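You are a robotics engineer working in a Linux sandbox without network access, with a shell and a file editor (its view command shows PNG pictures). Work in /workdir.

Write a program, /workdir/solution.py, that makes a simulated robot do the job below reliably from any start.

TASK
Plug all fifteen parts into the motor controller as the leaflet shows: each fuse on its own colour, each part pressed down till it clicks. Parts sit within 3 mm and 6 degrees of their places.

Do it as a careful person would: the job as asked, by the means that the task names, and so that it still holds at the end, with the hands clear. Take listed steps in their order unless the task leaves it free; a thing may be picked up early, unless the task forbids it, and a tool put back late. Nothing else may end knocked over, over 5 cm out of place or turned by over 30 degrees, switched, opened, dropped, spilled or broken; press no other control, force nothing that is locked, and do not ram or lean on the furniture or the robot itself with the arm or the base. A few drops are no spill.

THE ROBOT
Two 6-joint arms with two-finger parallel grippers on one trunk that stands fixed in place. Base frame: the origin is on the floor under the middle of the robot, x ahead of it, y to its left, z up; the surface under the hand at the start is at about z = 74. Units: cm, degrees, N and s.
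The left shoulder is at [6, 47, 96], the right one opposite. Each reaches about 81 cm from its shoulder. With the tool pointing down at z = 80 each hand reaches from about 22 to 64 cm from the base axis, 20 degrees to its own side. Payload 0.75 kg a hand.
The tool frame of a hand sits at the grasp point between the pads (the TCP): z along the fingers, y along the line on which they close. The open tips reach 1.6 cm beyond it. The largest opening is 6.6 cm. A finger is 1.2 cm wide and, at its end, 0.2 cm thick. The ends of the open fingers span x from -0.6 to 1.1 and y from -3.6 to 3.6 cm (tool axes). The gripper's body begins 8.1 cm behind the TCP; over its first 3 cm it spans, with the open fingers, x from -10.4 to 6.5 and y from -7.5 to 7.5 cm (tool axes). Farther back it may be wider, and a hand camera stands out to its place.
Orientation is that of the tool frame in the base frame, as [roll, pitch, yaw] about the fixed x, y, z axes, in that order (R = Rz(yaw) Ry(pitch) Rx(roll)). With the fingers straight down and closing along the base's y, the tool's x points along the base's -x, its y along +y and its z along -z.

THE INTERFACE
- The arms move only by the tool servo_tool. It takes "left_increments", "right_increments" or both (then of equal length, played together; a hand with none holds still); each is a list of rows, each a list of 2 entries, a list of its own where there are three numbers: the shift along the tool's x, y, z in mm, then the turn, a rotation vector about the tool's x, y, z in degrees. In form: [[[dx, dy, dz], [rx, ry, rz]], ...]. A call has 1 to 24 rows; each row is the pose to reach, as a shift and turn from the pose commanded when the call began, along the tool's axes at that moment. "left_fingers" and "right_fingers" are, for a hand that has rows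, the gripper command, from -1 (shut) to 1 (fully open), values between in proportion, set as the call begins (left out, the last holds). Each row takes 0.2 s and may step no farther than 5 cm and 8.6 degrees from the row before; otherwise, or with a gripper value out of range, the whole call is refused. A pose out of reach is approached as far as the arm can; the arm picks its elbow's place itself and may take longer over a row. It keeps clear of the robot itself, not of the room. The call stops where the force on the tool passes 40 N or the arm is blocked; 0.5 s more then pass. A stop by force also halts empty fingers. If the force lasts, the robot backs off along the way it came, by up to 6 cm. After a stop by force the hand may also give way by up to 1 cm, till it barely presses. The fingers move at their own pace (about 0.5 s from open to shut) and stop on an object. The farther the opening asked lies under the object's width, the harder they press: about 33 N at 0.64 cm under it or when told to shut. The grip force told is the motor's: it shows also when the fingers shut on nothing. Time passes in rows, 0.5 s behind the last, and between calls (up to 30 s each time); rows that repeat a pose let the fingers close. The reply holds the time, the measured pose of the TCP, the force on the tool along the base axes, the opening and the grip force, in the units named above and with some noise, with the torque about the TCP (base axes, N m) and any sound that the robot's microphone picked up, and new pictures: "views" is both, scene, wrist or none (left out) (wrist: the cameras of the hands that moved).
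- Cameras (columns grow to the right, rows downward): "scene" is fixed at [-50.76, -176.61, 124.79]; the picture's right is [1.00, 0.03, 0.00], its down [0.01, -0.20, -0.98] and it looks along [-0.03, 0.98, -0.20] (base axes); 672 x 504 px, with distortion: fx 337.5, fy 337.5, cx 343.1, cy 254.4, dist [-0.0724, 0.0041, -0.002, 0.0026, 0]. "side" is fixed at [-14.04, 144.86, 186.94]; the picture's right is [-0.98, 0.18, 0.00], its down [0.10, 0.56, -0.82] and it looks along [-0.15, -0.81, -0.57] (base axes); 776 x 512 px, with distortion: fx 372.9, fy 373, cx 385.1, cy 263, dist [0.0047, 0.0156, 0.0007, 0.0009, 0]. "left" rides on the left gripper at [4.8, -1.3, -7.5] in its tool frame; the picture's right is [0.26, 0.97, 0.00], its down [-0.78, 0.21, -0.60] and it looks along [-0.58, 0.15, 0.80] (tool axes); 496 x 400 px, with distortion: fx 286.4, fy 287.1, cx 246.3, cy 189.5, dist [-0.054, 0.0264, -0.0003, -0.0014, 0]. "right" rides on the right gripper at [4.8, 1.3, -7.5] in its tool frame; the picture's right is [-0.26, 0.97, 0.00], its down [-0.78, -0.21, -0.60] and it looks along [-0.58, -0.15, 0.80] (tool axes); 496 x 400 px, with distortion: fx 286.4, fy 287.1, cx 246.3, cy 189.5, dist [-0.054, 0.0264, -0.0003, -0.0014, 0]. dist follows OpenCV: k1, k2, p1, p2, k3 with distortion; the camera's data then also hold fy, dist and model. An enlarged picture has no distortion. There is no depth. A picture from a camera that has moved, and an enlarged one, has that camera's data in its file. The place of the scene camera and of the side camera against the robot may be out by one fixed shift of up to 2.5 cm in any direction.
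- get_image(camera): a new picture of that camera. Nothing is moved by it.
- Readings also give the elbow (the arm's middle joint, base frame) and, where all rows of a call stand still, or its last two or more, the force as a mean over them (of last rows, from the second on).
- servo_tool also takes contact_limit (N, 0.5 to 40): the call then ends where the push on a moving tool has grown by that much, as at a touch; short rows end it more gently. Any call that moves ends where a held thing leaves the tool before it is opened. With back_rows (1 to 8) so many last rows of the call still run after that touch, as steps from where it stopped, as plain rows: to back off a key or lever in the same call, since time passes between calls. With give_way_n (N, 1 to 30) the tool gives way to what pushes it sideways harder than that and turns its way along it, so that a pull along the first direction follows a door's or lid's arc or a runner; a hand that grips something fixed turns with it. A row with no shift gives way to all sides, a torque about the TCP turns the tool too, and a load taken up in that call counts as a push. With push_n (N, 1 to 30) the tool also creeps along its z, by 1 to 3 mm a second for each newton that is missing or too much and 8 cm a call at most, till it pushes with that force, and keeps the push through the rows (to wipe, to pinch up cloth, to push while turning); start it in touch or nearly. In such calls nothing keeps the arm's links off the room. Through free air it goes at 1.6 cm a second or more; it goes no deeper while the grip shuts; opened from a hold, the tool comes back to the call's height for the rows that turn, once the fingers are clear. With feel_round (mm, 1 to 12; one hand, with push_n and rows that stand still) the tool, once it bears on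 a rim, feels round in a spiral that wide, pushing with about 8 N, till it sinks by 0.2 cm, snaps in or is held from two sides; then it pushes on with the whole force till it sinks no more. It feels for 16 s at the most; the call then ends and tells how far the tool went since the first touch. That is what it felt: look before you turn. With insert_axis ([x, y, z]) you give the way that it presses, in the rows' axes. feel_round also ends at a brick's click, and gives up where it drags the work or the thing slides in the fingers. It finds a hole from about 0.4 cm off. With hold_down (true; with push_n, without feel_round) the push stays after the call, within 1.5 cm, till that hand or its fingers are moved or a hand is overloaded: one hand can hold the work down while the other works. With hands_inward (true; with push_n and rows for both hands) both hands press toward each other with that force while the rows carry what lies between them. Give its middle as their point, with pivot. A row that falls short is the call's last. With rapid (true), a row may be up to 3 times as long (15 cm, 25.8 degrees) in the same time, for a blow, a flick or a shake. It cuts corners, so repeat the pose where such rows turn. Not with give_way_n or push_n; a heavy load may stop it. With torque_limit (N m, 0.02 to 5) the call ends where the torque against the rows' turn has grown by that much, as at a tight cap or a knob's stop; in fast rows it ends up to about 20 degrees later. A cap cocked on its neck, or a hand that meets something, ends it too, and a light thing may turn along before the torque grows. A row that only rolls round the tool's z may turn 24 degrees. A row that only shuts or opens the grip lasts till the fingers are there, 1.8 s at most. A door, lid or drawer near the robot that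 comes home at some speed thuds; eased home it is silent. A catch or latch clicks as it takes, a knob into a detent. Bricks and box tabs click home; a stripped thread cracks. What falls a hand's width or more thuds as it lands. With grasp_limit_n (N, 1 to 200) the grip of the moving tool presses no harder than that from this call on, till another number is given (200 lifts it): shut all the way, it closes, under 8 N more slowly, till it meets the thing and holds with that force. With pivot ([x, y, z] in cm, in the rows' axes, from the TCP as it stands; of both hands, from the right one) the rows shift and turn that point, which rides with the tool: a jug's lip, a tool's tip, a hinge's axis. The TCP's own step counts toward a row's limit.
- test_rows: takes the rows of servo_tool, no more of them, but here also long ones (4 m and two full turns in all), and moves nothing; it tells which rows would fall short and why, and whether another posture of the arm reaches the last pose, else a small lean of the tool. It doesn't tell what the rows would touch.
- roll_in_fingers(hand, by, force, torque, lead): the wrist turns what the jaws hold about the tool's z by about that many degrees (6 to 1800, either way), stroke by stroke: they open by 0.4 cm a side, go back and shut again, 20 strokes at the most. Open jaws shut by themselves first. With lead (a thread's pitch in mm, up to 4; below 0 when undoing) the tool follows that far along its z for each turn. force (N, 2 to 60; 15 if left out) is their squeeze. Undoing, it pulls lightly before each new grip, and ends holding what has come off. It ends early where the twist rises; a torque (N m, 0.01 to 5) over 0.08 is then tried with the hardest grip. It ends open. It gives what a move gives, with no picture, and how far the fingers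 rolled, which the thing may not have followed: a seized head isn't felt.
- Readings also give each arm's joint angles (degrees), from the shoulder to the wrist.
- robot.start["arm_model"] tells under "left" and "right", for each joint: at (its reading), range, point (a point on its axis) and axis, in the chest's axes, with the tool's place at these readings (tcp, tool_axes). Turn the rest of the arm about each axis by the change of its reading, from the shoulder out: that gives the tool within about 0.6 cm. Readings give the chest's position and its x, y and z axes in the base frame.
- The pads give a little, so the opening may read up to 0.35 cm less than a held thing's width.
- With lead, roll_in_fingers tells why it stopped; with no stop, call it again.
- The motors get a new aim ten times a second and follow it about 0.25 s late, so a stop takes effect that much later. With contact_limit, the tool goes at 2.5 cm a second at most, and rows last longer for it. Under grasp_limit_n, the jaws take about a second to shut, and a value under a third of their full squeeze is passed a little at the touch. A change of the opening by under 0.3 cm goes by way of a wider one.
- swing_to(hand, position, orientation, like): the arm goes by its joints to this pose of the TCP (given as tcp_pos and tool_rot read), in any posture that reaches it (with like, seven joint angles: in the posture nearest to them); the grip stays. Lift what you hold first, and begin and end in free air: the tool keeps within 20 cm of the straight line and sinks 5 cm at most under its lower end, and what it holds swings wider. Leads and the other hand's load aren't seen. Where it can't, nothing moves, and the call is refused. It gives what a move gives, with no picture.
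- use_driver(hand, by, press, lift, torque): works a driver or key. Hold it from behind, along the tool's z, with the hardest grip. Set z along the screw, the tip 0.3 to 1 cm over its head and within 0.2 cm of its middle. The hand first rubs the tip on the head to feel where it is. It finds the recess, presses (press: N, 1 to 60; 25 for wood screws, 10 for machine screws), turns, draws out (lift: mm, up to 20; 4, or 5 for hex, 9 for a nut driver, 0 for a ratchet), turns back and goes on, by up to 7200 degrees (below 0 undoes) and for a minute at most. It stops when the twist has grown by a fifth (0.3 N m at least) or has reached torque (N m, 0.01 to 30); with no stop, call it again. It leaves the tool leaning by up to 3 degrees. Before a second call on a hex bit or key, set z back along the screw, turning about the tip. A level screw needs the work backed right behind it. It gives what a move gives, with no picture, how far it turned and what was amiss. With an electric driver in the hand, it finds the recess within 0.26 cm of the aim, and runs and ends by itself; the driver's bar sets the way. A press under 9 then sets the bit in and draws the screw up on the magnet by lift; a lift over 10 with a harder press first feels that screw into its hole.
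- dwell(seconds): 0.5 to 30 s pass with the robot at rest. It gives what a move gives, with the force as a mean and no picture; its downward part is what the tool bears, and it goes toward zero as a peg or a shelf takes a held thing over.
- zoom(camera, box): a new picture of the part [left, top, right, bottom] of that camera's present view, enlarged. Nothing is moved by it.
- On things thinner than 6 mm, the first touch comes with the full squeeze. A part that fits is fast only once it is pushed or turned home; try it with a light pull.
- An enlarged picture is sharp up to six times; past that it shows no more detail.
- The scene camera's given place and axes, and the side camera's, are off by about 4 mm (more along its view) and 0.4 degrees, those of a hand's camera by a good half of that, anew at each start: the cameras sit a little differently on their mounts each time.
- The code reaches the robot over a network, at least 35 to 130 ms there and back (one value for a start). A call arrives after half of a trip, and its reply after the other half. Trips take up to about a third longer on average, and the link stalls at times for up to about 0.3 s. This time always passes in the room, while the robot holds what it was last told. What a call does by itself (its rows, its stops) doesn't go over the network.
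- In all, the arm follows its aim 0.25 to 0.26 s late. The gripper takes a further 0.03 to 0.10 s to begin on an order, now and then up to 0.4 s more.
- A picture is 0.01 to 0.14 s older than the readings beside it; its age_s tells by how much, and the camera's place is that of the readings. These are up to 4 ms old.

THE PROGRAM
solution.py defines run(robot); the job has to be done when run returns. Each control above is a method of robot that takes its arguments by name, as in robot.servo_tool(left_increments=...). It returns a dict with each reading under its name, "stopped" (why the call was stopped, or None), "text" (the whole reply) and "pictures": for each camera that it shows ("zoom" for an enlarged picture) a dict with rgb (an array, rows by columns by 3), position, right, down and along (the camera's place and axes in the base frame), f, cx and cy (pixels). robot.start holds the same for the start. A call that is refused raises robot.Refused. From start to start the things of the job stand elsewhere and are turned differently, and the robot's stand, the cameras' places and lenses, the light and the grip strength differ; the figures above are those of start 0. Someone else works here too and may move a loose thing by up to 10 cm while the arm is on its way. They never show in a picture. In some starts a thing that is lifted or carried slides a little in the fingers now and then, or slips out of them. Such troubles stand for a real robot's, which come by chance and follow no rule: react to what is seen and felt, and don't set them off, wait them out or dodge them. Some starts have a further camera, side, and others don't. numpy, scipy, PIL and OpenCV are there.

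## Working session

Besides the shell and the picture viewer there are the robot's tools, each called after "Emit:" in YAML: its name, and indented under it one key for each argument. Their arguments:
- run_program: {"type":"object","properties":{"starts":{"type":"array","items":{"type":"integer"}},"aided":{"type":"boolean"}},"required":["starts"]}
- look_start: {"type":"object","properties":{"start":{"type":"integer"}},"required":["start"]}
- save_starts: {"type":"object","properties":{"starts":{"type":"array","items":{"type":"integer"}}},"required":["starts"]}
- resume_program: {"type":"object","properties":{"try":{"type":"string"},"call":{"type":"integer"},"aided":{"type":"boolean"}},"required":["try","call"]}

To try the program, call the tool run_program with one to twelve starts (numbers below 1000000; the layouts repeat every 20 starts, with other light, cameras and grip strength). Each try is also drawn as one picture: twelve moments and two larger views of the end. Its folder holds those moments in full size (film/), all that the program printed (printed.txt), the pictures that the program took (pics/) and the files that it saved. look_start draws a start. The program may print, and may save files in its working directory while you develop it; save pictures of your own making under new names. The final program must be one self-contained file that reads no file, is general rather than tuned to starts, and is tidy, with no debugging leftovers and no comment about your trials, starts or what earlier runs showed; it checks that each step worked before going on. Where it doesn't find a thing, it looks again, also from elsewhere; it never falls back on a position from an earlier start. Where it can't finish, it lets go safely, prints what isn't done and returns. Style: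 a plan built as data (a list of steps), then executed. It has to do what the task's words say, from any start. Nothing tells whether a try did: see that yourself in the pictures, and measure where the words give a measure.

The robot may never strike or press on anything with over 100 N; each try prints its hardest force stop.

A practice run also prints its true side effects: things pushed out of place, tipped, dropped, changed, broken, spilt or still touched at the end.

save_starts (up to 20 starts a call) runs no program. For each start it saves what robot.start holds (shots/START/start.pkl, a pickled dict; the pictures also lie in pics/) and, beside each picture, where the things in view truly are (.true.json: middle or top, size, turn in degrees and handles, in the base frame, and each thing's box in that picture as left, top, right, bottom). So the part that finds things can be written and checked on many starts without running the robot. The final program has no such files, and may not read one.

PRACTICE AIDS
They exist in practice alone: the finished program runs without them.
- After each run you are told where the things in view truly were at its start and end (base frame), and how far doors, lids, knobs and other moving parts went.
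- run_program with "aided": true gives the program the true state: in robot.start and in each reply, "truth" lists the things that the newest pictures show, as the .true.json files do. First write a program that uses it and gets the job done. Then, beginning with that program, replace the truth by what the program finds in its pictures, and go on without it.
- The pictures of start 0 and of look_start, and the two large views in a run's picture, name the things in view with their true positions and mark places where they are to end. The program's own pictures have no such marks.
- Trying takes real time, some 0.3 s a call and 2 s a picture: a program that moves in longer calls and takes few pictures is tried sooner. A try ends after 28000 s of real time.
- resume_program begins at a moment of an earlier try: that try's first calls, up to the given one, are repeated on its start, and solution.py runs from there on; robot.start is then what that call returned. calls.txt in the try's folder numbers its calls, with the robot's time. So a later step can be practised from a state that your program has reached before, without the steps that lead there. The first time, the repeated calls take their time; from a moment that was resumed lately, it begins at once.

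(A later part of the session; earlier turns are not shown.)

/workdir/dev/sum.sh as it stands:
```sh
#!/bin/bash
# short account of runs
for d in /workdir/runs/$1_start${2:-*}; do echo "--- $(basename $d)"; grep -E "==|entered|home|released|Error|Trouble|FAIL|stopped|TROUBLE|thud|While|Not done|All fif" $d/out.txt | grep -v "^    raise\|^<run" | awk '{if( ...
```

```bash
cd /workdir && dev/sum.sh 024 | cut -c1-900
```

```text
--- 024_start13

31 == MOTOR 1 t 43 r 0 30 [8. -17.] -> mat [0. 0. 0.] c11; 54 released [1.8 2. 0.6 -0.1 -0.5 -0.2]; 
54 == MOTOR 1 t 70 l 0 40 [-11. 0.] -> seat [0. 0. 0.] c2; 77 entered True mm [0.1 -0.9 -1.2] rot [0.6 1. 0.6]; 92 home True mm [-0.5 -0.2 0.8] rot [0.2 0.6 -0. ] 23.2; 98 released [0.2 0.4 0.8 0.4 -1.1 -0.3]; 
98 == MOTOR 2 t 108 r 0 25 [8. -22.] -> mat [0. 0. 0.] c17; 122 released [2.5 1. 0.7 0. -0.3 -0.4]; 
122 == MOTOR 2 t 138 l 0 50 [-11. 0.] -> seat [0. 0. 0.] c9; 142 entered True mm [-0.4 -0.2 -1. ] rot [-2.1 8.2 0. ]; 157 home True mm [-1. -1.2 -0.3] rot [-2.1 9.2 -4.2] 27.3; 163 released [-0.8 0.5 1.3 0.9 4.4 -1.3]; 
163 == MOTOR 3 t 177 r 0 25 [8. -27.] -> mat [0. 0. 60.] c17; 186 released [-0.3 0.7 0.3 0.1 0.2 -1.1]; 
186 == MOTOR 3 t 207 r 30 40 [-11. 0.] -> seat [0. 0. 0.] c11; 212 entered True mm [-0.1 0.4 -0.9] rot [-1.1 2.5 -0.1]; 227 home True mm [-0.4 -0.2 1.1] rot [0.1 -1. -0.4] 21.6; 233 released [-0.2 -0.7 1.1 -0.3 -0.3 -0.6]; 
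233 == RELAY 1 t 246 l 180 25 [-6. 26.] -> mat [0. 0. 90.] c14; 257 released [0.7 -1.7 -0.4 -1.4 -0.3 -0.6]; 
257 == RELAY 1 t 277 r 0 45 [-11. -0.] -> seat [0. 0. 0.] c5; 281 entered True mm [0.7 -0.5 -1.2] rot [-0.4 -0.8 0.9]; 299 home True mm [-0.3 -0. 0.8] rot [-1.5 -0.8 -0. ] 28.3; 305 released [-0.5 0. 0.9 -0.8 -0. -0. ]; 
305 == RELAY 2 t 316 l 0 25 [-6. 18.] -> mat [0. 0. 0.] c9; 328 released [0.4 -1.3 0.1 0.1 0.9 0.3]; 
328 == RELAY 2 t 344 r 0 35 [-11. -0.] -> seat [0. 0. 0.] c1; While trying to plug a relay into RELAY 2: the left hand cannot reach there; 
346 == RELAY 2 t 371 r 0 0 held -> seat [0. 0. 0.] c1; While trying to plug a relay into RELAY 2: the left hand cannot reach there; 
357 == RELAY 2 t 386 r 0 0 held -> mat [0. 0. 0.] c9; 373 released [-0. 1.4 0.4 1.2 0.7 1. ]; 
373 == RELAY 2 t 402 r 0 35 [-11. 0.] -> seat [0. 0. 0.] c1; While trying to plug a relay into RELAY 2: the left hand cannot reach there; 
391 == RELAY 2 t 426 r 0 0 held -> seat [0. 0. 0.] c0; While trying to plug a relay into RELAY 2: the left hand cannot reach there; 
402 == RELAY 2 t 441 r 0 0 held -> mat [0. 0. 0.] c9; 418 released [0.5 0.6 0.3 1.2 0.7 0.8]; 
418 == RELAY 2 t 457 r 0 35 [-11. 0.] -> seat [0. 0. 0.] c1; While trying to plug a relay into RELAY 2: the left hand cannot reach there; 
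436 == RELAY 2 t 482 r 0 0 held -> seat [0. 0. 0.] c0; While trying to plug a relay into RELAY 2: the left hand cannot reach there; 
447 == RELAY 2 t 497 r 0 0 held -> mat [0. 0. 0.] c9; 463 released [0.3 1.2 0.4 1. 0.7 1.9]; 
463 == RELAY 2 t 514 r 0 35 [-11. 0.] -> seat [0. 0. 0.] c1; While trying to plug a relay into RELAY 2: the left hand cannot reach there; 
481 == RELAY 2 t 538 r 0 0 held -> seat [0. 0. 0.] c1; While trying to plug a relay into RELAY 2: the left hand cannot reach there; 
492 == RELAY 2 t 553 r 0 0 held -> mat [0. 0. 0.] c9; 508 released [1. 0.6 0.4 1.3 0.8 1. ]; 
508 == RELAY 2 t 568 r 0 35 [-11. 0.] -> seat [0. 0. 0.] c1; While trying to plug a relay into RELAY 2: the left hand cannot reach there; 
526 == RELAY 2 t 593 r 0 0 held -> seat [0. 0. 0.] c1; While trying to plug a relay into RELAY 2: the left hand cannot reach there; Not done: plug a relay into RELAY 2; plug a driver into DRIVER 1; plug a driver into DRIVER 2; plug a driver i; 
--- 024_start14

31 == MOTOR 1 t 44 r 0 30 [8. -17.] -> mat [0. 0. 0.] c10; 55 released [2.4 1.5 0.8 0.1 -0.6 0.5]; 
55 == MOTOR 1 t 74 l 0 40 [-11. 0.] -> seat [0. 0. 0.] c2; 78 entered True mm [-0.4 0.1 -1.3] rot [0.2 0. 0.5]; 93 home True mm [-0.5 -0.3 0.4] rot [-0.5 2.6 -0.2] 24.0; 99 released [0.3 0.4 0.7 0.2 -1.5 0.9]; 
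99 == MOTOR 2 t 118 r 0 25 [8. -22.] -> mat [0. 0. 0.] c16; 122 released [0.4 -0.8 0.7 0.2 -0.4 0.1]; 
122 == MOTOR 2 t 149 l 0 50 [-11. -0.] -> seat [0. 0. 0.] c8; 145 entered True mm [-0. -0.5 -1.3] rot [0.6 0.1 -0.4]; 157 home True mm [-0.4 -0.1 0.9] rot [1.4 0.5 0.1] 22.1; 163 released [0.2 0.6 1. 1.4 -0.9 0.8]; 
163 == MOTOR 3 t 190 r 0 25 [8. -27.] -> mat [0. 0. 60.] c17; 186 released [2.6 2. 0.5 0.3 -0.4 0.1]; 
186 == MOTOR 3 t 222 r 30 45 [-11. 0.] -> seat [0. 0. 0.] c9; 209 entered True mm [-0.1 0.5 -1.1] rot [-1.5 4.3 -0.6]; 221 home True mm [-0.9 -0.1 1.1] rot [-1.6 3.1 -1.1] 21.5; 227 released [-0.2 -0.4 1. -0.3 1.6 -0.7]; 
227 == RELAY 1 t 263 l 180 25 [-6. 26.] -> mat [0. 0. 90.] c14; 250 released [1.6 -1.1 -0.5 -1.5 -0.3 0.5]; 
250 == RELAY 1 t 294 r 0 45 [-11. -0.] -> seat [0. 0. 0.] c5; While trying to plug a relay into RELAY 1: the relay is not where it was; 
274 == RELAY 1 t 326 r 0 55 [-11. 8.] -> seat [0. 0. 0.] c7; 299 entered True mm [0.7 -0.4 -1.4] rot [-0.1 -0.3 0.9];  # 315 servo_tool t 372.0 | stops so far: 1, the hardest at 40 N / stopped in row 2 (right hand): the force on; While trying to plug a relay into RELAY 1: stopped in row 2 (right hand): the force on the tool passed its lim; 
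327 == RELAY 2 t 386 l 0 25 [-6. 18.] -> mat [0. 0. 0.] c9; 349 released [0.5 1.3 -0.1 -0.2 1.3 0.4]; 
349 == RELAY 2 t 412 r 0 35 [-11. 0.] -> seat [0. 0. 0.] c1; 372 entered True mm [0. 0.4 -1.2] rot [-0.1 0.1 0.6]; 387 home True mm [-0.5 0.6 0.9] rot [-0.6 -0.1 0.2] 25.2; 393 released [0.4 -0.6 0.2 -1.9 -1.1 -1.5]; 
393 == DRIVER 1 t 452 l 0 25 [1. 27.] -> seat [0. 0. 0.] c0; 416 entered True mm [-0.3 0.8 -1.1] rot [0.4 -0.7 -0. ]; 431 home True mm [0.2 0.7 0.6] rot [0.2 -4.5 0.5] 24.5; 437 released [0.5 0.1 0.8 -0.1 -4. -0.6]; 
437 == DRIVER 2 t 490 l 0 35 [1. 22.] -> seat [0. 0. 0.] c2; 457 entered True mm [-0.2 0.6 -0.9] rot [0.5 -1.6 0.4]; 475 home False mm [-0.2 0.1 0.7] rot [0.8 -2.8 0.5] 30.5;  # 479 servo_tool t 533.4 | stops so far: 2, the hardest at 40 N / stopped in row 4 (left hand): the force on ; While trying to plug a driver into DRIVER 2: stopped in row 4 (left hand): the force on the tool passed its li;  # 481 servo_tool t 536.5 | stops so far: 3, the hardest at 40 N / stopped in row 5 (left hand): the force on ; While trying to plug a driver into DRIVER 2: stopped in row 5 (left hand): the force on the tool passed its li;  # 482 servo_tool t 537.7 | stops so far: 4, the hardest at 40 N / stopped in row 3 (left hand): the force on ; While trying to plug a driver into DRIVER 2: stopped in row 3 (left hand): the force on the tool passed its li;  # 484 servo_tool t 540.6 | stops so far: 5, the hard
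--- 024_start15

31 == MOTOR 1 t 42 r 0 30 [8. -17.] -> mat [0. 0. 0.] c11; 55 released [1.3 0.5 0.8 -0.3 -0.5 0.3]; 
55 == MOTOR 1 t 71 l 0 40 [-11. 0.] -> seat [0. 0. 0.] c2; 78 entered True mm [0.3 -0.8 -1.1] rot [0.2 0.2 1.4]; 90 home True mm [2.1 3. 0. ] rot [0.3 -1.6 3.5] 18.6; 96 released [0.2 0.5 0.7 0.4 -0.7 0.8]; 
96 == MOTOR 2 t 110 r 0 25 [8. -22.] -> mat [0. 0. 0.] c17; 119 released [0.8 0.2 0.7 -0.4 -0.4 0.1]; 
119 == MOTOR 2 t 140 l 0 50 [-11. 0.] -> seat [0. 0. 0.] c9; 145 entered True mm [0.5 -0.8 -1.1] rot [-0.2 0.9 2.2]; 157 home True mm [-2.4 -2.2 -0.5] rot [-1.5 15.3 4.2] 22.1; 163 released [-0.2 0.6 1.2 2.3 -0.1 2.1]; 
163 == MOTOR 3 t 183 r 30 50 [8. -27.] -> seat [0. 0. 0.] c13; 186 entered True mm [0. 0.4 -0.9] rot [-0.2 0.8 0.3]; 201 home True mm [-0.5 -0.3 1.1] rot [-0.2 -1.8 -0. ] 24.6; 207 released [0. -0.6 1. -0.8 -1.3 -0.2]; 
207 == RELAY 1 t 223 l 0 25 [-6. 26.] -> mat [0. 0. 0.] c15; 230 released [-0.1 -2.9 -0. -0.2 1. -0.1]; 
230 == RELAY 1 t 252 r 0 50 [-11. -0.] -> seat [0. 0. 0.] c7; 253 entered True mm [0.2 -0.2 -1.7] rot [-0.4 -0.7 0.2]; 271 home True mm [-0.2 0.1 0.8] rot [-0.7 -1.3 0.3] 30.0; 277 released [-0.6 0.3 1. -0.3 -0.2 0.1]; 
277 == RELAY 2 t 293 l 0 25 [-6. 18.] -> mat [0. 0. 0.] c9; 300 released [1.4 -1.8 -0.1 -0.3 1.2 0.9]; 
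300 == RELAY 2 t 324 r 0 35 [-11. -0.] -> seat [0. 0. 0.] c1; While trying to plug a relay into RELAY 2: the left hand cannot reach there; 
318 == RELAY 2 t 352 r 0 0 held -> seat [0. 0. 0.] c1; While trying to plug a relay into RELAY 2: the left hand cannot reach there; 
329 == RELAY 2 t 368 r 0 0 held -> mat [0. 0. 0.] c9; 345 released [0.1 2.2 0.6 0.7 0.7 1. ]; 
345 == RELAY 2 t 387 r 0 35 [-11. 0.] -> seat [0. 0. 0.] c1; While trying to plug a relay into RELAY 2: the left hand cannot reach there; 
363 == RELAY 2 t 412 r 0 0 held -> seat [0. 0. 0.] c1; While trying to plug a relay into RELAY 2: the left hand cannot reach there; 
374 == RELAY 2 t 428 r 0 0 held -> mat [0. 0. 0.] c9; 390 released [1.2 3.1 0.6 0.8 0.6 0.7]; 
390 == RELAY 2 t 445 r 0 35 [-11. 0.] -> seat [0. 0. 0.] c1; While trying to plug a relay into RELAY 2: the left hand cannot reach there; 
408 == RELAY 2 t 469 r 0 0 held -> seat [0. 0. 0.] c1; While trying to plug a relay into RELAY 2: the left hand cannot reach there; 
419 == RELAY 2 t 485 r 0 0 held -> mat [0. 0. 0.] c9; 435 released [-0.2 2.8 0.6 1. 0.7 0.6]; 
435 == RELAY 2 t 501 r 0 35 [-11. 0.] -> seat [0. 0. 0.] c1; While trying to plug a relay into RELAY 2: the left hand cannot reach there; 
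453 == RELAY 2 t 526 r 0 0 held -> seat [0. 0. 0.] c1; While trying to plug a relay into RELAY 2: the left hand cannot reach there; 
464 == RELAY 2 t 542 r 0 0 held -> mat [0. 0. 0.] c9; 480 released [-0.1 1. 0.6 1.3 0.8 0.6]; 
480 == RELAY 2 t 559 r 0 35 [-11. 0.] -> seat [0. 0. 0.] c1; While trying to plug a relay into RELAY 2: the left hand cannot reach there; 
498 == RELAY 2 t 584 r 0 0 held -> seat [0. 0. 0.] c1; While trying to plug a relay into RELAY 2: the left hand cannot reach there; Not done: plug a relay into RELAY 2; plug a driver into DRIVER 1; plug a driver into DRIVER 2; plug a driver i; 
--- 024_start16

31 == MOTOR 1 t 44 r 0 30 [8. -17.] -> mat [0. 0. 0.] c11; 56 released [2.1 0.3 0.7 -0.2 -0.6 0.8]; 
56 == MOTOR 1 t 75 l 0 40 [-11. 0.] -> seat [0. 0. 0.] c3; 79 entered True mm [-0.3 -0.2 -1.5] rot [1.5 1.7 -0.2]; 91 home True mm [-0.8 -0.1 1. ] rot [1.9 2.6 -0.2] 19.0; 97 released [0.2 0.5 0.9 1.3 -0.8 -0.3]; 
97 == MOTOR 2 t 116 r 0 25 [8. -22.] -> mat [0. 0. 0.] c18; 120 released [1.1 2.1 0.7 0.2 -0.3 0.1]; 
120 == MOTOR 2 t 147 l 0 50 [-11. 0.] -> seat [0. 0. 0.] c10; 140 entered True mm [-0.8 0.3 -1. ] rot [0.2 0.5 0. ]; 155 home True mm [-0.3 -0. 0.8] rot [0.6 0.5 -0.5] 26.4; 161 released [0.5 0.5 1.1 1. -1.7 0.3]; 
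161 == MOTOR 3 t 190 r 0 25 [8. -27.] -> mat [0. 0. 60.] c17; 186 released [1. 0.7 0.4 -0.1 0.1 -1.2]; 
186 == MOTOR 3 t 225 r 30 45 [-11. 0.] -> seat [0. 0. 0.] c9; 209 entered True mm [-0.1 0.4 -0.9] rot [-1.3 3.1 -0.6]; 224 home True mm [-0.9 -0.3 1. ] rot [-0.8 1.5 -1.4] 21.8; 230 released [-0.1 -0.7 1. -0.6 0.4 -1.2]; 
230 == RELAY 1 t 265 l 180 20 [-6. 26.] -> mat [0. 0. 90.] c15; 255 released [0. -1.2 -0.4 -1.5 -0.3 -0.5]; 
255 == RELAY 1 t 299 r 0 50 [-11. -0.] -> seat [0. 0. 0.] c6; 276 entered True mm [-0.5 0.4 -0.9] rot [-0.2 -0. 0.1]; 294 home True mm [-0.1 0.1 0.7] rot [-0.3 -0.8 -0.3] 30.3; 300 released [-0.5 -0.1 0.7 -0.4 0.1 -1.1]; 
300 == RELAY 2 t 340 l 0 30 [-6. 18.] -> mat [0. 0. 0.] c9; 323 released [0.4 -2.5 -0. -0.2 1. -0.3]; 
323 == RELAY 2 t 371 r 0 35 [-11. -0.] -> seat [0. 0. 0.] c1; While trying to plug a relay into RELAY 2: the left hand cannot reach there; 
341 == RELAY 2 t 399 r 0 0 held -> seat [0. 0. 0.] c1; While trying to plug a relay into RELAY 2: the left hand cannot reach there; 
352 == RELAY 2 t 416 r 0 0 held -> mat [0. 0. 0.] c9; 368 released [0.7 0.8 0.4 1. 0.5 0.4]; 
368 == RELAY 2 t 434 r 0 35 [-11. 0.] -> seat [0. 0. 0.] c1; While trying to plug a relay into RELAY 2: the left hand cannot reach there; 
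386 == RELAY 2 t 460 r 0 0 held -> seat [0. 0. 0.] c1; While trying to plug a relay into RELAY 2: the left hand cannot reach there; 
397 == RELAY 2 t 476 r 0 0 held -> mat [0. 0. 0.] c9; 413 released [0.7 1.3 0.5 1. 0.6 0.5]; 
413 == RELAY 2 t 494 r 0 35 [-11. 0.] -> seat [0. 0. 0.] c1; While trying to plug a relay into RELAY 2: the left hand cannot reach there; 
431 == RELAY 2 t 520 r 0 0 held -> seat [0. 0. 0.] c1; While trying to plug a relay into RELAY 2: the left hand cannot reach there; 
442 == RELAY 2 t 536 r 0 0 held -> mat [0. 0. 0.] c9; 458 released [0.1 -0. 0.4 1.1 0.5 0.2]; 
458 == RELAY 2 t 553 r 0 35 [-11. -0.] -> seat [0. 0. 0.] c1; While trying to plug a relay into RELAY 2: the left hand cannot reach there; 
476 == RELAY 2 t 579 r 0 0 held -> seat [0. 0. 0.] c1; While trying to plug a relay into RELAY 2: the left hand cannot reach there; 
487 == RELAY 2 t 596 r 0 0 held -> mat [0. 0. 0.] c9; 503 released [1.1 2.2 0.4 0.8 0.5 0.4]; 
503 == RELAY 2 t 613 r 0 35 [-11. 0.] -> seat [0. 0. 0.] c1; While trying to plug a relay into RELAY 2: the left hand cannot reach there; 
521 == RELAY 2 t 639 r 0 0 held -> seat [0. 0. 0.] c1; While trying to plug a relay into RELAY 2: the left hand cannot reach there; Not done: plug a relay into RELAY 2; plug a driver into DRIVER 1; plug a driver into DRIVER 2; plug a driver i; 
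```

View /workdir/runs/024_start14/film.png

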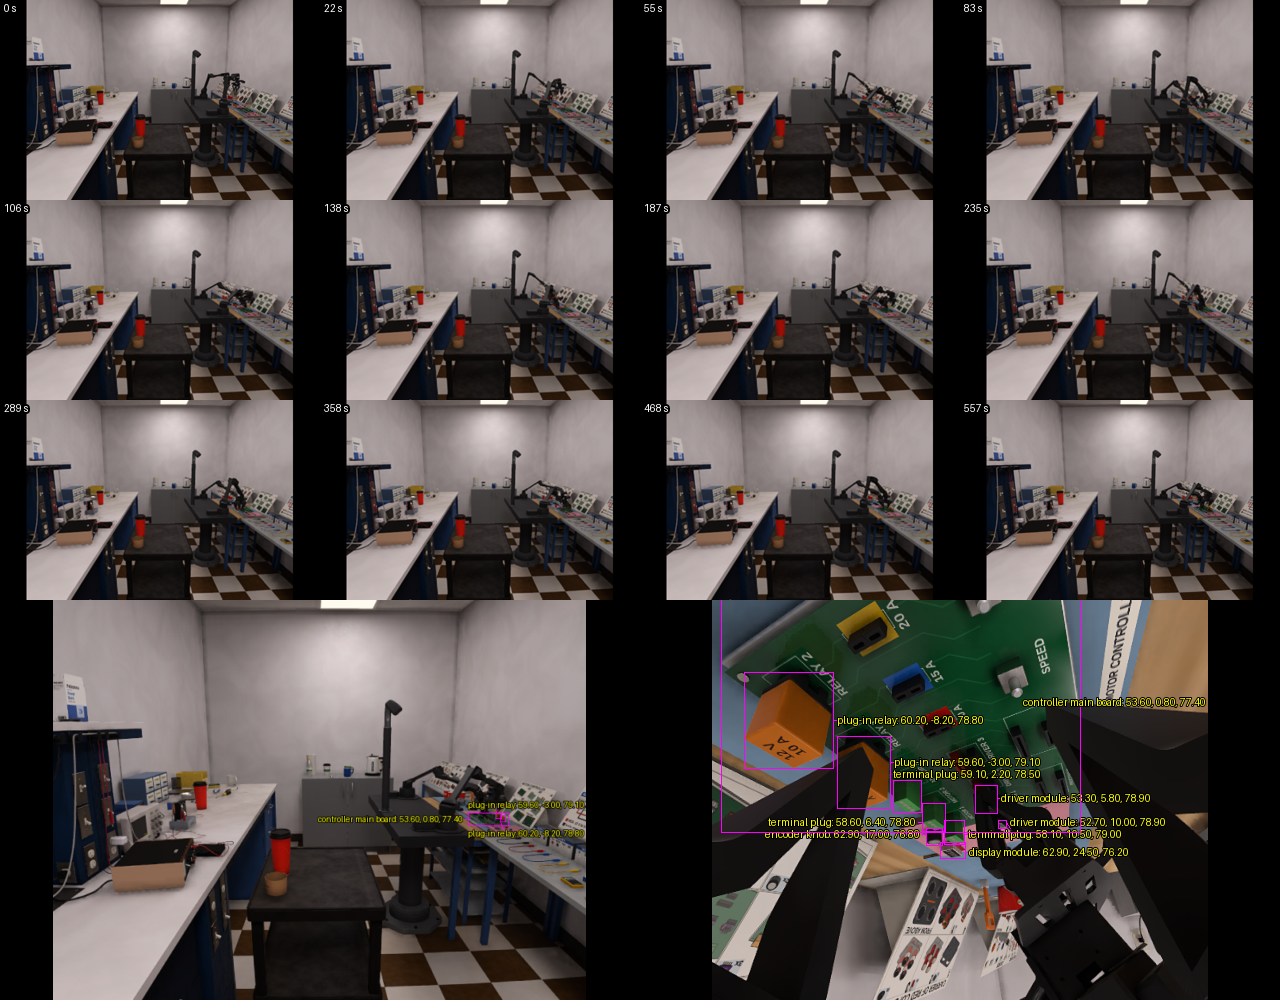

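```bash
cd /workdir && awk '$1>=455 || /#/' runs/024_start14/out.txt | grep -vE " reg | sight" | tail -52 | cut -c1-260 | head -44; echo; grep -n "heard" runs/024_start14/out.txt | cut -c1-200
```

```text
   # 464 servo_tool t 516.6 | stops so far: 1, the hardest at 40 N
464   press l 18 {} went [-0.03 -0.04 -0.43 -0.   -0.03  0.08] F [0.9, 0.5, 12.3] op 2.0 32.2 held [ 0.18  5.01  0.27  0.35 -0.67  0.18]
466  > seen mm [-0.2  0.4 -5.9] rot [ 0.8 -1.8  0.3] slip [-0.2  0.  -0.1 -0.4 -1.1  0.1]
   # 467 servo_tool t 518.2 | stops so far: 1, the hardest at 40 N
467   press l 22 {} went [ 0.    0.01 -0.2  -0.05 -0.3   0.16] F [11.4, -12.9, 18.7] op 2.0 32.7 held [ 0.23  5.05  0.07  0.75 -2.15  0.43]
469  > seen mm [-0.2  0.2 -7.2] rot [ 0.7 -2.3  0.3] slip [-0.  -0.  -0.2  0.  -0.2  0.2]
   # 470 servo_tool t 521.9 | stops so far: 1, the hardest at 40 N
470   press l 26 {} went [-0.01 -0.   -0.02 -0.11 -0.07  0.15] F [6.4, -7.3, 24.2] op 2.0 33.1 held [ 0.19  5.02  0.12  0.64 -2.4   0.43]
472  > seen mm [-0.2  0.2 -7.2] rot [ 0.7 -2.7  0.2] slip [-0.1  0.  -0.1  0.1 -0.3  0.2]
   # 473 servo_tool t 525.6 | stops so far: 1, the hardest at 40 N
473   press l 30 {} went [-0.02 -0.03 -0.01  0.1  -0.59  0.02] F [-1.2, 0.6, 30.5] op 2.0 33.3 held [ 0.21  5.    0.13  0.78 -3.34  0.22]
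475  > seen mm [-0.2  0.1 -7.3] rot [ 0.8 -2.8  0.5] slip [ 0.1  0.  -0.1 -0.1  0.6 -0.3]
475  home False mm [-0.2  0.1  0.7] rot [ 0.8 -2.8  0.5] 30.5
   # 476 servo_tool t 529.2 | stops so far: 1, the hardest at 40 N
476   press l 0 {} went [-0.04  0.07  0.06 -0.39 -0.02 -0.11] F [0.6, -0.8, -3.8] op 2.0 33.2 held [ 0.16  5.07  0.2   0.36 -2.82  0.43]
   # 477 servo_tool t 530.7 | stops so far: 1, the hardest at 40 N
477   move l [-0.31  5.06  2.81] miss [-0.27  0.12 -1.    0.4   0.76  0.26] F [8.4, -9.0, -16.7] op 2.0 32.8 held [-0.15  5.21  0.26  0.77 -2.05  0.69]
   # 478 servo_tool t 532.1 | stops so far: 1, the hardest at 40 N
478   move l [-0.23  5.08  2.9 ] miss [-0.19  0.13 -0.91  0.65  0.52 -0.  ] F [16.5, -19.9, -19.3] op 2.0 32.8 held [-0.06  5.23  0.35  1.01 -2.3   0.41]
   # 479 servo_tool t 533.4 | stops so far: 2, the hardest at 40 N / stopped in row 4 (left hand): the force on the tool passed its limit at 40 N (the readings are from after the stop); the commanded pose is now the measured one
While trying to plug a driver into DRIVER 2: stopped in row 4 (left hand): the force on the tool passed its limit at 40 N (the readings are from after the stop); the commanded pose is now the measured one
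   # 480 servo_tool t 535.0 | stops so far: 2, the hardest at 40 N
480   move l [-0.42  5.16  3.  ] miss [-0.26  0.09 -1.31  0.42  0.65  0.53] F [16.8, -20.6, -25.3] op 2.0 33.3 held [-0.28  5.34  0.45  1.4  -1.76  0.51]
   # 481 servo_tool t 536.5 | stops so far: 3, the hardest at 40 N / stopped in row 5 (left hand): the force on the tool passed its limit at 40 N (the readings are from after the stop); the commanded pose is now the measured one
While trying to plug a driver into DRIVER 2: stopped in row 5 (left hand): the force on the tool passed its limit at 40 N (the readings are from after the stop); the commanded pose is now the measured one
   # 482 servo_tool t 537.7 | stops so far: 4, the hardest at 40 N / stopped in row 3 (left hand): the force on the tool passed its limit at 40 N (the readings are from after the stop); the commanded pose is now the measured one
While trying to plug a driver into DRIVER 2: stopped in row 3 (left hand): the force on the tool passed its limit at 40 N (the readings are from after the stop); the commanded pose is now the measured one
   # 483 servo_tool t 539.4 | stops so far: 4, the hardest at 40 N
483   move l [-0.52  5.26  3.17] miss [-0.11  0.   -1.17  0.21  0.44  0.31] F [18.6, -21.5, -24.4] op 2.0 33.4 held [-0.41  5.44  0.62  1.5  -0.83  0.7 ]
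   # 484 servo_tool t 540.6 | stops so far: 5, the hardest at 40 N / stopped in row 4 (left hand): the force on the tool passed its limit at 40 N (the readings are from after the stop); the commanded pose is now the measured one
While trying to plug a driver into DRIVER 2: stopped in row 4 (left hand): the force on the tool passed its limit at 40 N (the readings are from after the stop); the commanded pose is now the measured one
   # 485 servo_tool t 542.3 | stops so far: 6, the hardest at 40 N / stopped in row 5 (left hand): the force on the tool passed its limit at 40 N (the readings are from after the stop); the commanded pose is now the measured one
While trying to plug a driver into DRIVER 2: stopped in row 5 (left hand): the force on the tool passed its limit at 40 N (the readings are from after the stop); the commanded pose is now the measured one
   # 486 servo_tool t 544.2 | stops so far: 7, the hardest at 40 N / stopped in row 5 (left hand): the force on the tool passed its limit at 40 N (the readings are from after the stop); the commanded pose is now the measured one
While trying to plug a driver into DRIVER 2: stopped in row 5 (left hand): the force on the tool passed its limit at 40 N (the readings are from after the stop); the commanded pose is now the measured one
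   # 487 servo_tool t 546.2 | stops so far: 8, the hardest at 40 N / stopped in row 5 (left hand): the force on the tool passed its limit at 40 N (the readings are from after the stop); the commanded pose is now the measured one
While trying to plug a driver into DRIVER 2: stopped in row 5 (left hand): the force on the tool passed its limit at 40 N (the readings are from after the stop); the commanded pose is now the measured one
   # 488 servo_tool t 547.9 | stops so far: 9, the hardest at 40 N / stopped in row 5 (left hand): the force on the tool passed its limit at 40 N (the readings are from after the stop); the commanded pose is now the measured one
While trying to plug a driver into DRIVER 2: stopped in row 5 (left hand): the force on the tool passed its limit at 40 N (the readings are from after the stop); the commanded pose is now the measured one
   # 489 servo_tool t 549.1 | stops so far: 10, the hardest at 40 N / stopped in row 3 (left hand): the force on the tool passed its limit at 40 N (the readings are from after the stop); the commanded pose is now the measured one
While trying to plug a driver into DRIVER 2: stopped in row 3 (left hand): the force on the tool passed its limit at 40 N (the readings are from after the stop); the commanded pose is now the measured one
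   # 490 servo_tool t 550.5 | stops so far: 11, the hardest at 40 N / stopped in row 4 (left hand): the force on the tool passed its limit at 40 N (the readings are from after the stop); the commanded pose is now the measured one
While trying to plug a driver into DRIVER 2: stopped in row 4 (left hand): the force on the tool passed its limit at 40 N (the readings are from after the stop); the commanded pose is now the measured one
   # 491 servo_tool t 552.2 | stops so far: 11, the hardest at 40 N

175:   # 88 servo_tool t 108.4 | heard: snap
300:   # 152 servo_tool t 180.6 | heard: snap
425:   # 216 servo_tool t 254.6 | heard: snap
610:   # 312 servo_tool t 370.4 | heard: snap
749:   # 382 servo_tool t 444.7 | heard: snap / stops so far: 1, the hardest at 40 N
840:   # 426 servo_tool t 483.5 | heard: snap / stops so far: 1, the hardest at 40 N
```

```bash
cd /workdir && for s in 13 14 15 16; do echo "-- $s"; grep -E "press . (8|13|18|22|26|30|12|17|34) |> seen|heard|entered|released" runs/024_start$s/out.txt | awk '/entered/{on=1; printf "\n"} on{ if($0~/press/){match($0,/F \[[^]]*\]/); split(substr($0,RSTART,RLENGTH),a,","); printf "| %s(%s ", $4, a[3]} else if($0~/seen/){s=$0; gsub(/[][]/," ",s); split(s,b," "); printf "z%s r%s,%s ", b[7], b[9], b[10]} else if($0~/heard/) printf "CLICK "; else if($0~/released/){on=0; s=$0; gsub(/ +/," ",s); printf "%s",s}}'; echo; done
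```

```text
-- 13

| 8( 6.0] z-1.4 r-0.2,1. | 13( 9.4] z-1.4 r0.6,0.9 | 18( 15.2] z-3.5 r-0.2,0.4 CLICK | 22( 16.8] z-7. r1.1,1. | 26( 23.2] z-7.2 r0.2,0.6 98 released [ 0.2 0.4 0.8 0.4 -1.1 -0.3]
| 8( 4.4] z-1. r-2.1,6.4 | 13( 11.5] z-1.5 r-1.1,6.6 | 18( 13.8] z-3. r-1.2,6.2 CLICK | 22( 17.7] z-8. r0.3,9.6 | 26( 27.3] z-8.3 r-2.1,9.2 163 released [-0.8 0.5 1.3 0.9 4.4 -1.3]
| 8( 6.2] z-1.2 r-1.2,2.5 | 13( 11.0] z-1.4 r-1.2,2.7 | 18( 15.1] z-3.5 r-0.9,2. CLICK | 22( 17.4] z-6.8 r0.1,-0.4 | 26( 21.6] z-6.9 r0.1,-1. 233 released [-0.2 -0.7 1.1 -0.3 -0.3 -0.6]
| 8( 7.6] z-1.3 r-0.7,-0.7 | 13( 10.5] z-1.5 r-0.7,-0.7 | 18( 17.2] z-2.1 r-1.3,-0.8 | 22( 18.3] z-4.5 r-1.8,0.3 CLICK | 26( 23.0] z-7.1 r-1.8,-1. | 30( 28.3] z-7.2 r-1.5,-0.8 305 released [-0.5 0. 0.9 -0.8 -0. -0. ]
-- 14

| 8( 6.3] z-1.4 r-0.2,0.2 | 13( 10.0] z-1.4 r0.2,-0.1 | 18( 15.0] z-3.5 r0.1,0.1 CLICK | 22( 16.3] z-7. r-0.6,-0.3 | 26( 24.0] z-7.6 r-0.5,2.6 99 released [ 0.3 0.4 0.7 0.2 -1.5 0.9]
| 8( 3.1] z-2.1 r0.9,-0.3 | 13( 8.9] z-2.4 r1.,0.2 CLICK | 18( 14.6] z-7. r2.,1.3 | 22( 22.1] z-7.1 r1.4,0.5 163 released [ 0.2 0.6 1. 1.4 -0.9 0.8]
| 8( 6.8] z-1.5 r-1.6,4.7 | 13( 12.1] z-2.9 r-2.2,4.8 CLICK | 18( 14.0] z-6.4 r-2.3,4.7 | 22( 21.5] z-6.9 r-1.6,3.1 227 released [-0.2 -0.4 1. -0.3 1.6 -0.7]
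| 8( 8.1] z-1.4 r-0.1,-0.3 | 13( 9.4] z-1.7 r-0.5,-0.5 | 18( 17.6] z-1.9 r-0.9,-0.7 | 22( 21.6] z-2.3 r-1.3,-0.7 CLICK | 26( 23.1] z-7.2 r-1.,-0.5 z11.9 r-0.,-0.2 z4. r-0.1,0.4 349 released [ 0.5 1.3 -0.1 -0.2 1.3 0.4]
| 8( 5.9] z-1.3 r-0.2,0.1 | 13( 9.9] z-1.9 r-0.3,0.1 | 18( 12.9] z-3. r-0.3,0. CLICK | 22( 16.5] z-7.1 r-0.5,-0. | 26( 25.2] z-7.1 r-0.6,-0.1 393 released [ 0.4 -0.6 0.2 -1.9 -1.1 -1.5]
| 8( 6.1] z-1.1 r0.5,-0.7 | 13( 8.7] z-1.5 r0.6,-0.8 | 18( 12.6] z-3.3 r0.7,-3. CLICK | 22( 14.4] z-7.3 r0.4,-4.4 | 26( 24.5] z-7.4 r0.2,-4.5 437 released [ 0.5 0.1 0.8 -0.1 -4. -0.6]
| 8( 5.3] z-1.1 r0.5,-1.8 | 13( 10.5] z-1.7 r0.4,-0.6 | 18( 12.3] z-5.9 r0.8,-1.8 | 22( 18.7] z-7.2 r0.7,-2.3 | 26( 24.2] z-7.2 r0.7,-2.7 | 30( 30.5] z-7.3 r0.8,-2.8 
-- 15

| 8( 5.3] z-1.1 r-0.1,0.1 | 13( 10.0] z-1.3 r-0.2,0.5 CLICK | 18( 11.7] z-6.3 r0.8,-0.2 | 22( 18.6] z-8. r0.3,-1.6 96 released [ 0.2 0.5 0.7 0.4 -0.7 0.8]
| 8( 6.0] z-1.3 r-0.,2.6 | 13( 12.0] z-1.3 r-0.1,1.6 CLICK | 18( 12.9] z-7.8 r-0.5,9. | 22( 22.1] z-8.5 r-1.5,15.3 163 released [-0.2 0.6 1.2 2.3 -0.1 2.1]
| 8( 5.7] z-1. r-0.3,0.7 | 13( 11.1] z-1.5 r-0.5,0.9 | 18( 15.3] z-3.5 r-0.7,1. CLICK | 22( 17.8] z-6.8 r0.1,-1.6 | 26( 24.6] z-6.9 r-0.2,-1.8 207 released [ 0. -0.6 1. -0.8 -1.3 -0.2]
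| 8( 6.0] z-1.7 r-0.4,-0.8 | 13( 10.8] z-1.8 r-0.7,-1. | 18( 17.3] z-1.9 r-1.,-1. | 22( 18.5] z-2.4 r-0.9,0.2 CLICK | 26( 21.7] z-7.2 r-0.7,-1.2 | 30( 30.0] z-7.2 r-0.7,-1.3 277 released [-0.6 0.3 1. -0.3 -0.2 0.1]
-- 16

| 8( 7.7] z-1.7 r0.8,2. | 13( 10.4] z-2.2 r1.5,1.6 CLICK | 18( 12.6] z-5.7 r0.4,0.6 | 22( 19.0] z-7. r1.9,2.6 97 released [ 0.2 0.5 0.9 1.3 -0.8 -0.3]
| 8( 7.1] z-1. r0.6,0.4 | 13( 13.1] z-1.4 r0.5,0.6 | 18( 14.7] z-3.5 r0.5,1.7 CLICK | 22( 19.9] z-7.3 r1.3,1.5 | 26( 26.4] z-7.2 r0.6,0.5 161 released [ 0.5 0.5 1.1 1. -1.7 0.3]
| 8( 5.1] z-1. r-1.4,2.9 | 13( 8.5] z-1.9 r-1.4,3.4 | 18( 13.6] z-3. r-1.7,3.4 CLICK | 22( 14.5] z-6.7 r-1.2,2.3 | 26( 21.8] z-7. r-0.8,1.5 230 released [-0.1 -0.7 1. -0.6 0.4 -1.2]
| 8( 6.5] z-1. r-0.2,0. | 13( 10.5] z-1.5 r0.,-0. | 18( 13.9] z-1.7 r0.2,-0.3 | 22( 20.0] z-3.7 r-0.,-0.3 CLICK | 26( 22.8] z-7.3 r-0.2,-0.5 | 30( 30.3] z-7.3 r-0.3,-0.8 300 released [-0.5 -0.1 0.7 -0.4 0.1 -1.1]
```

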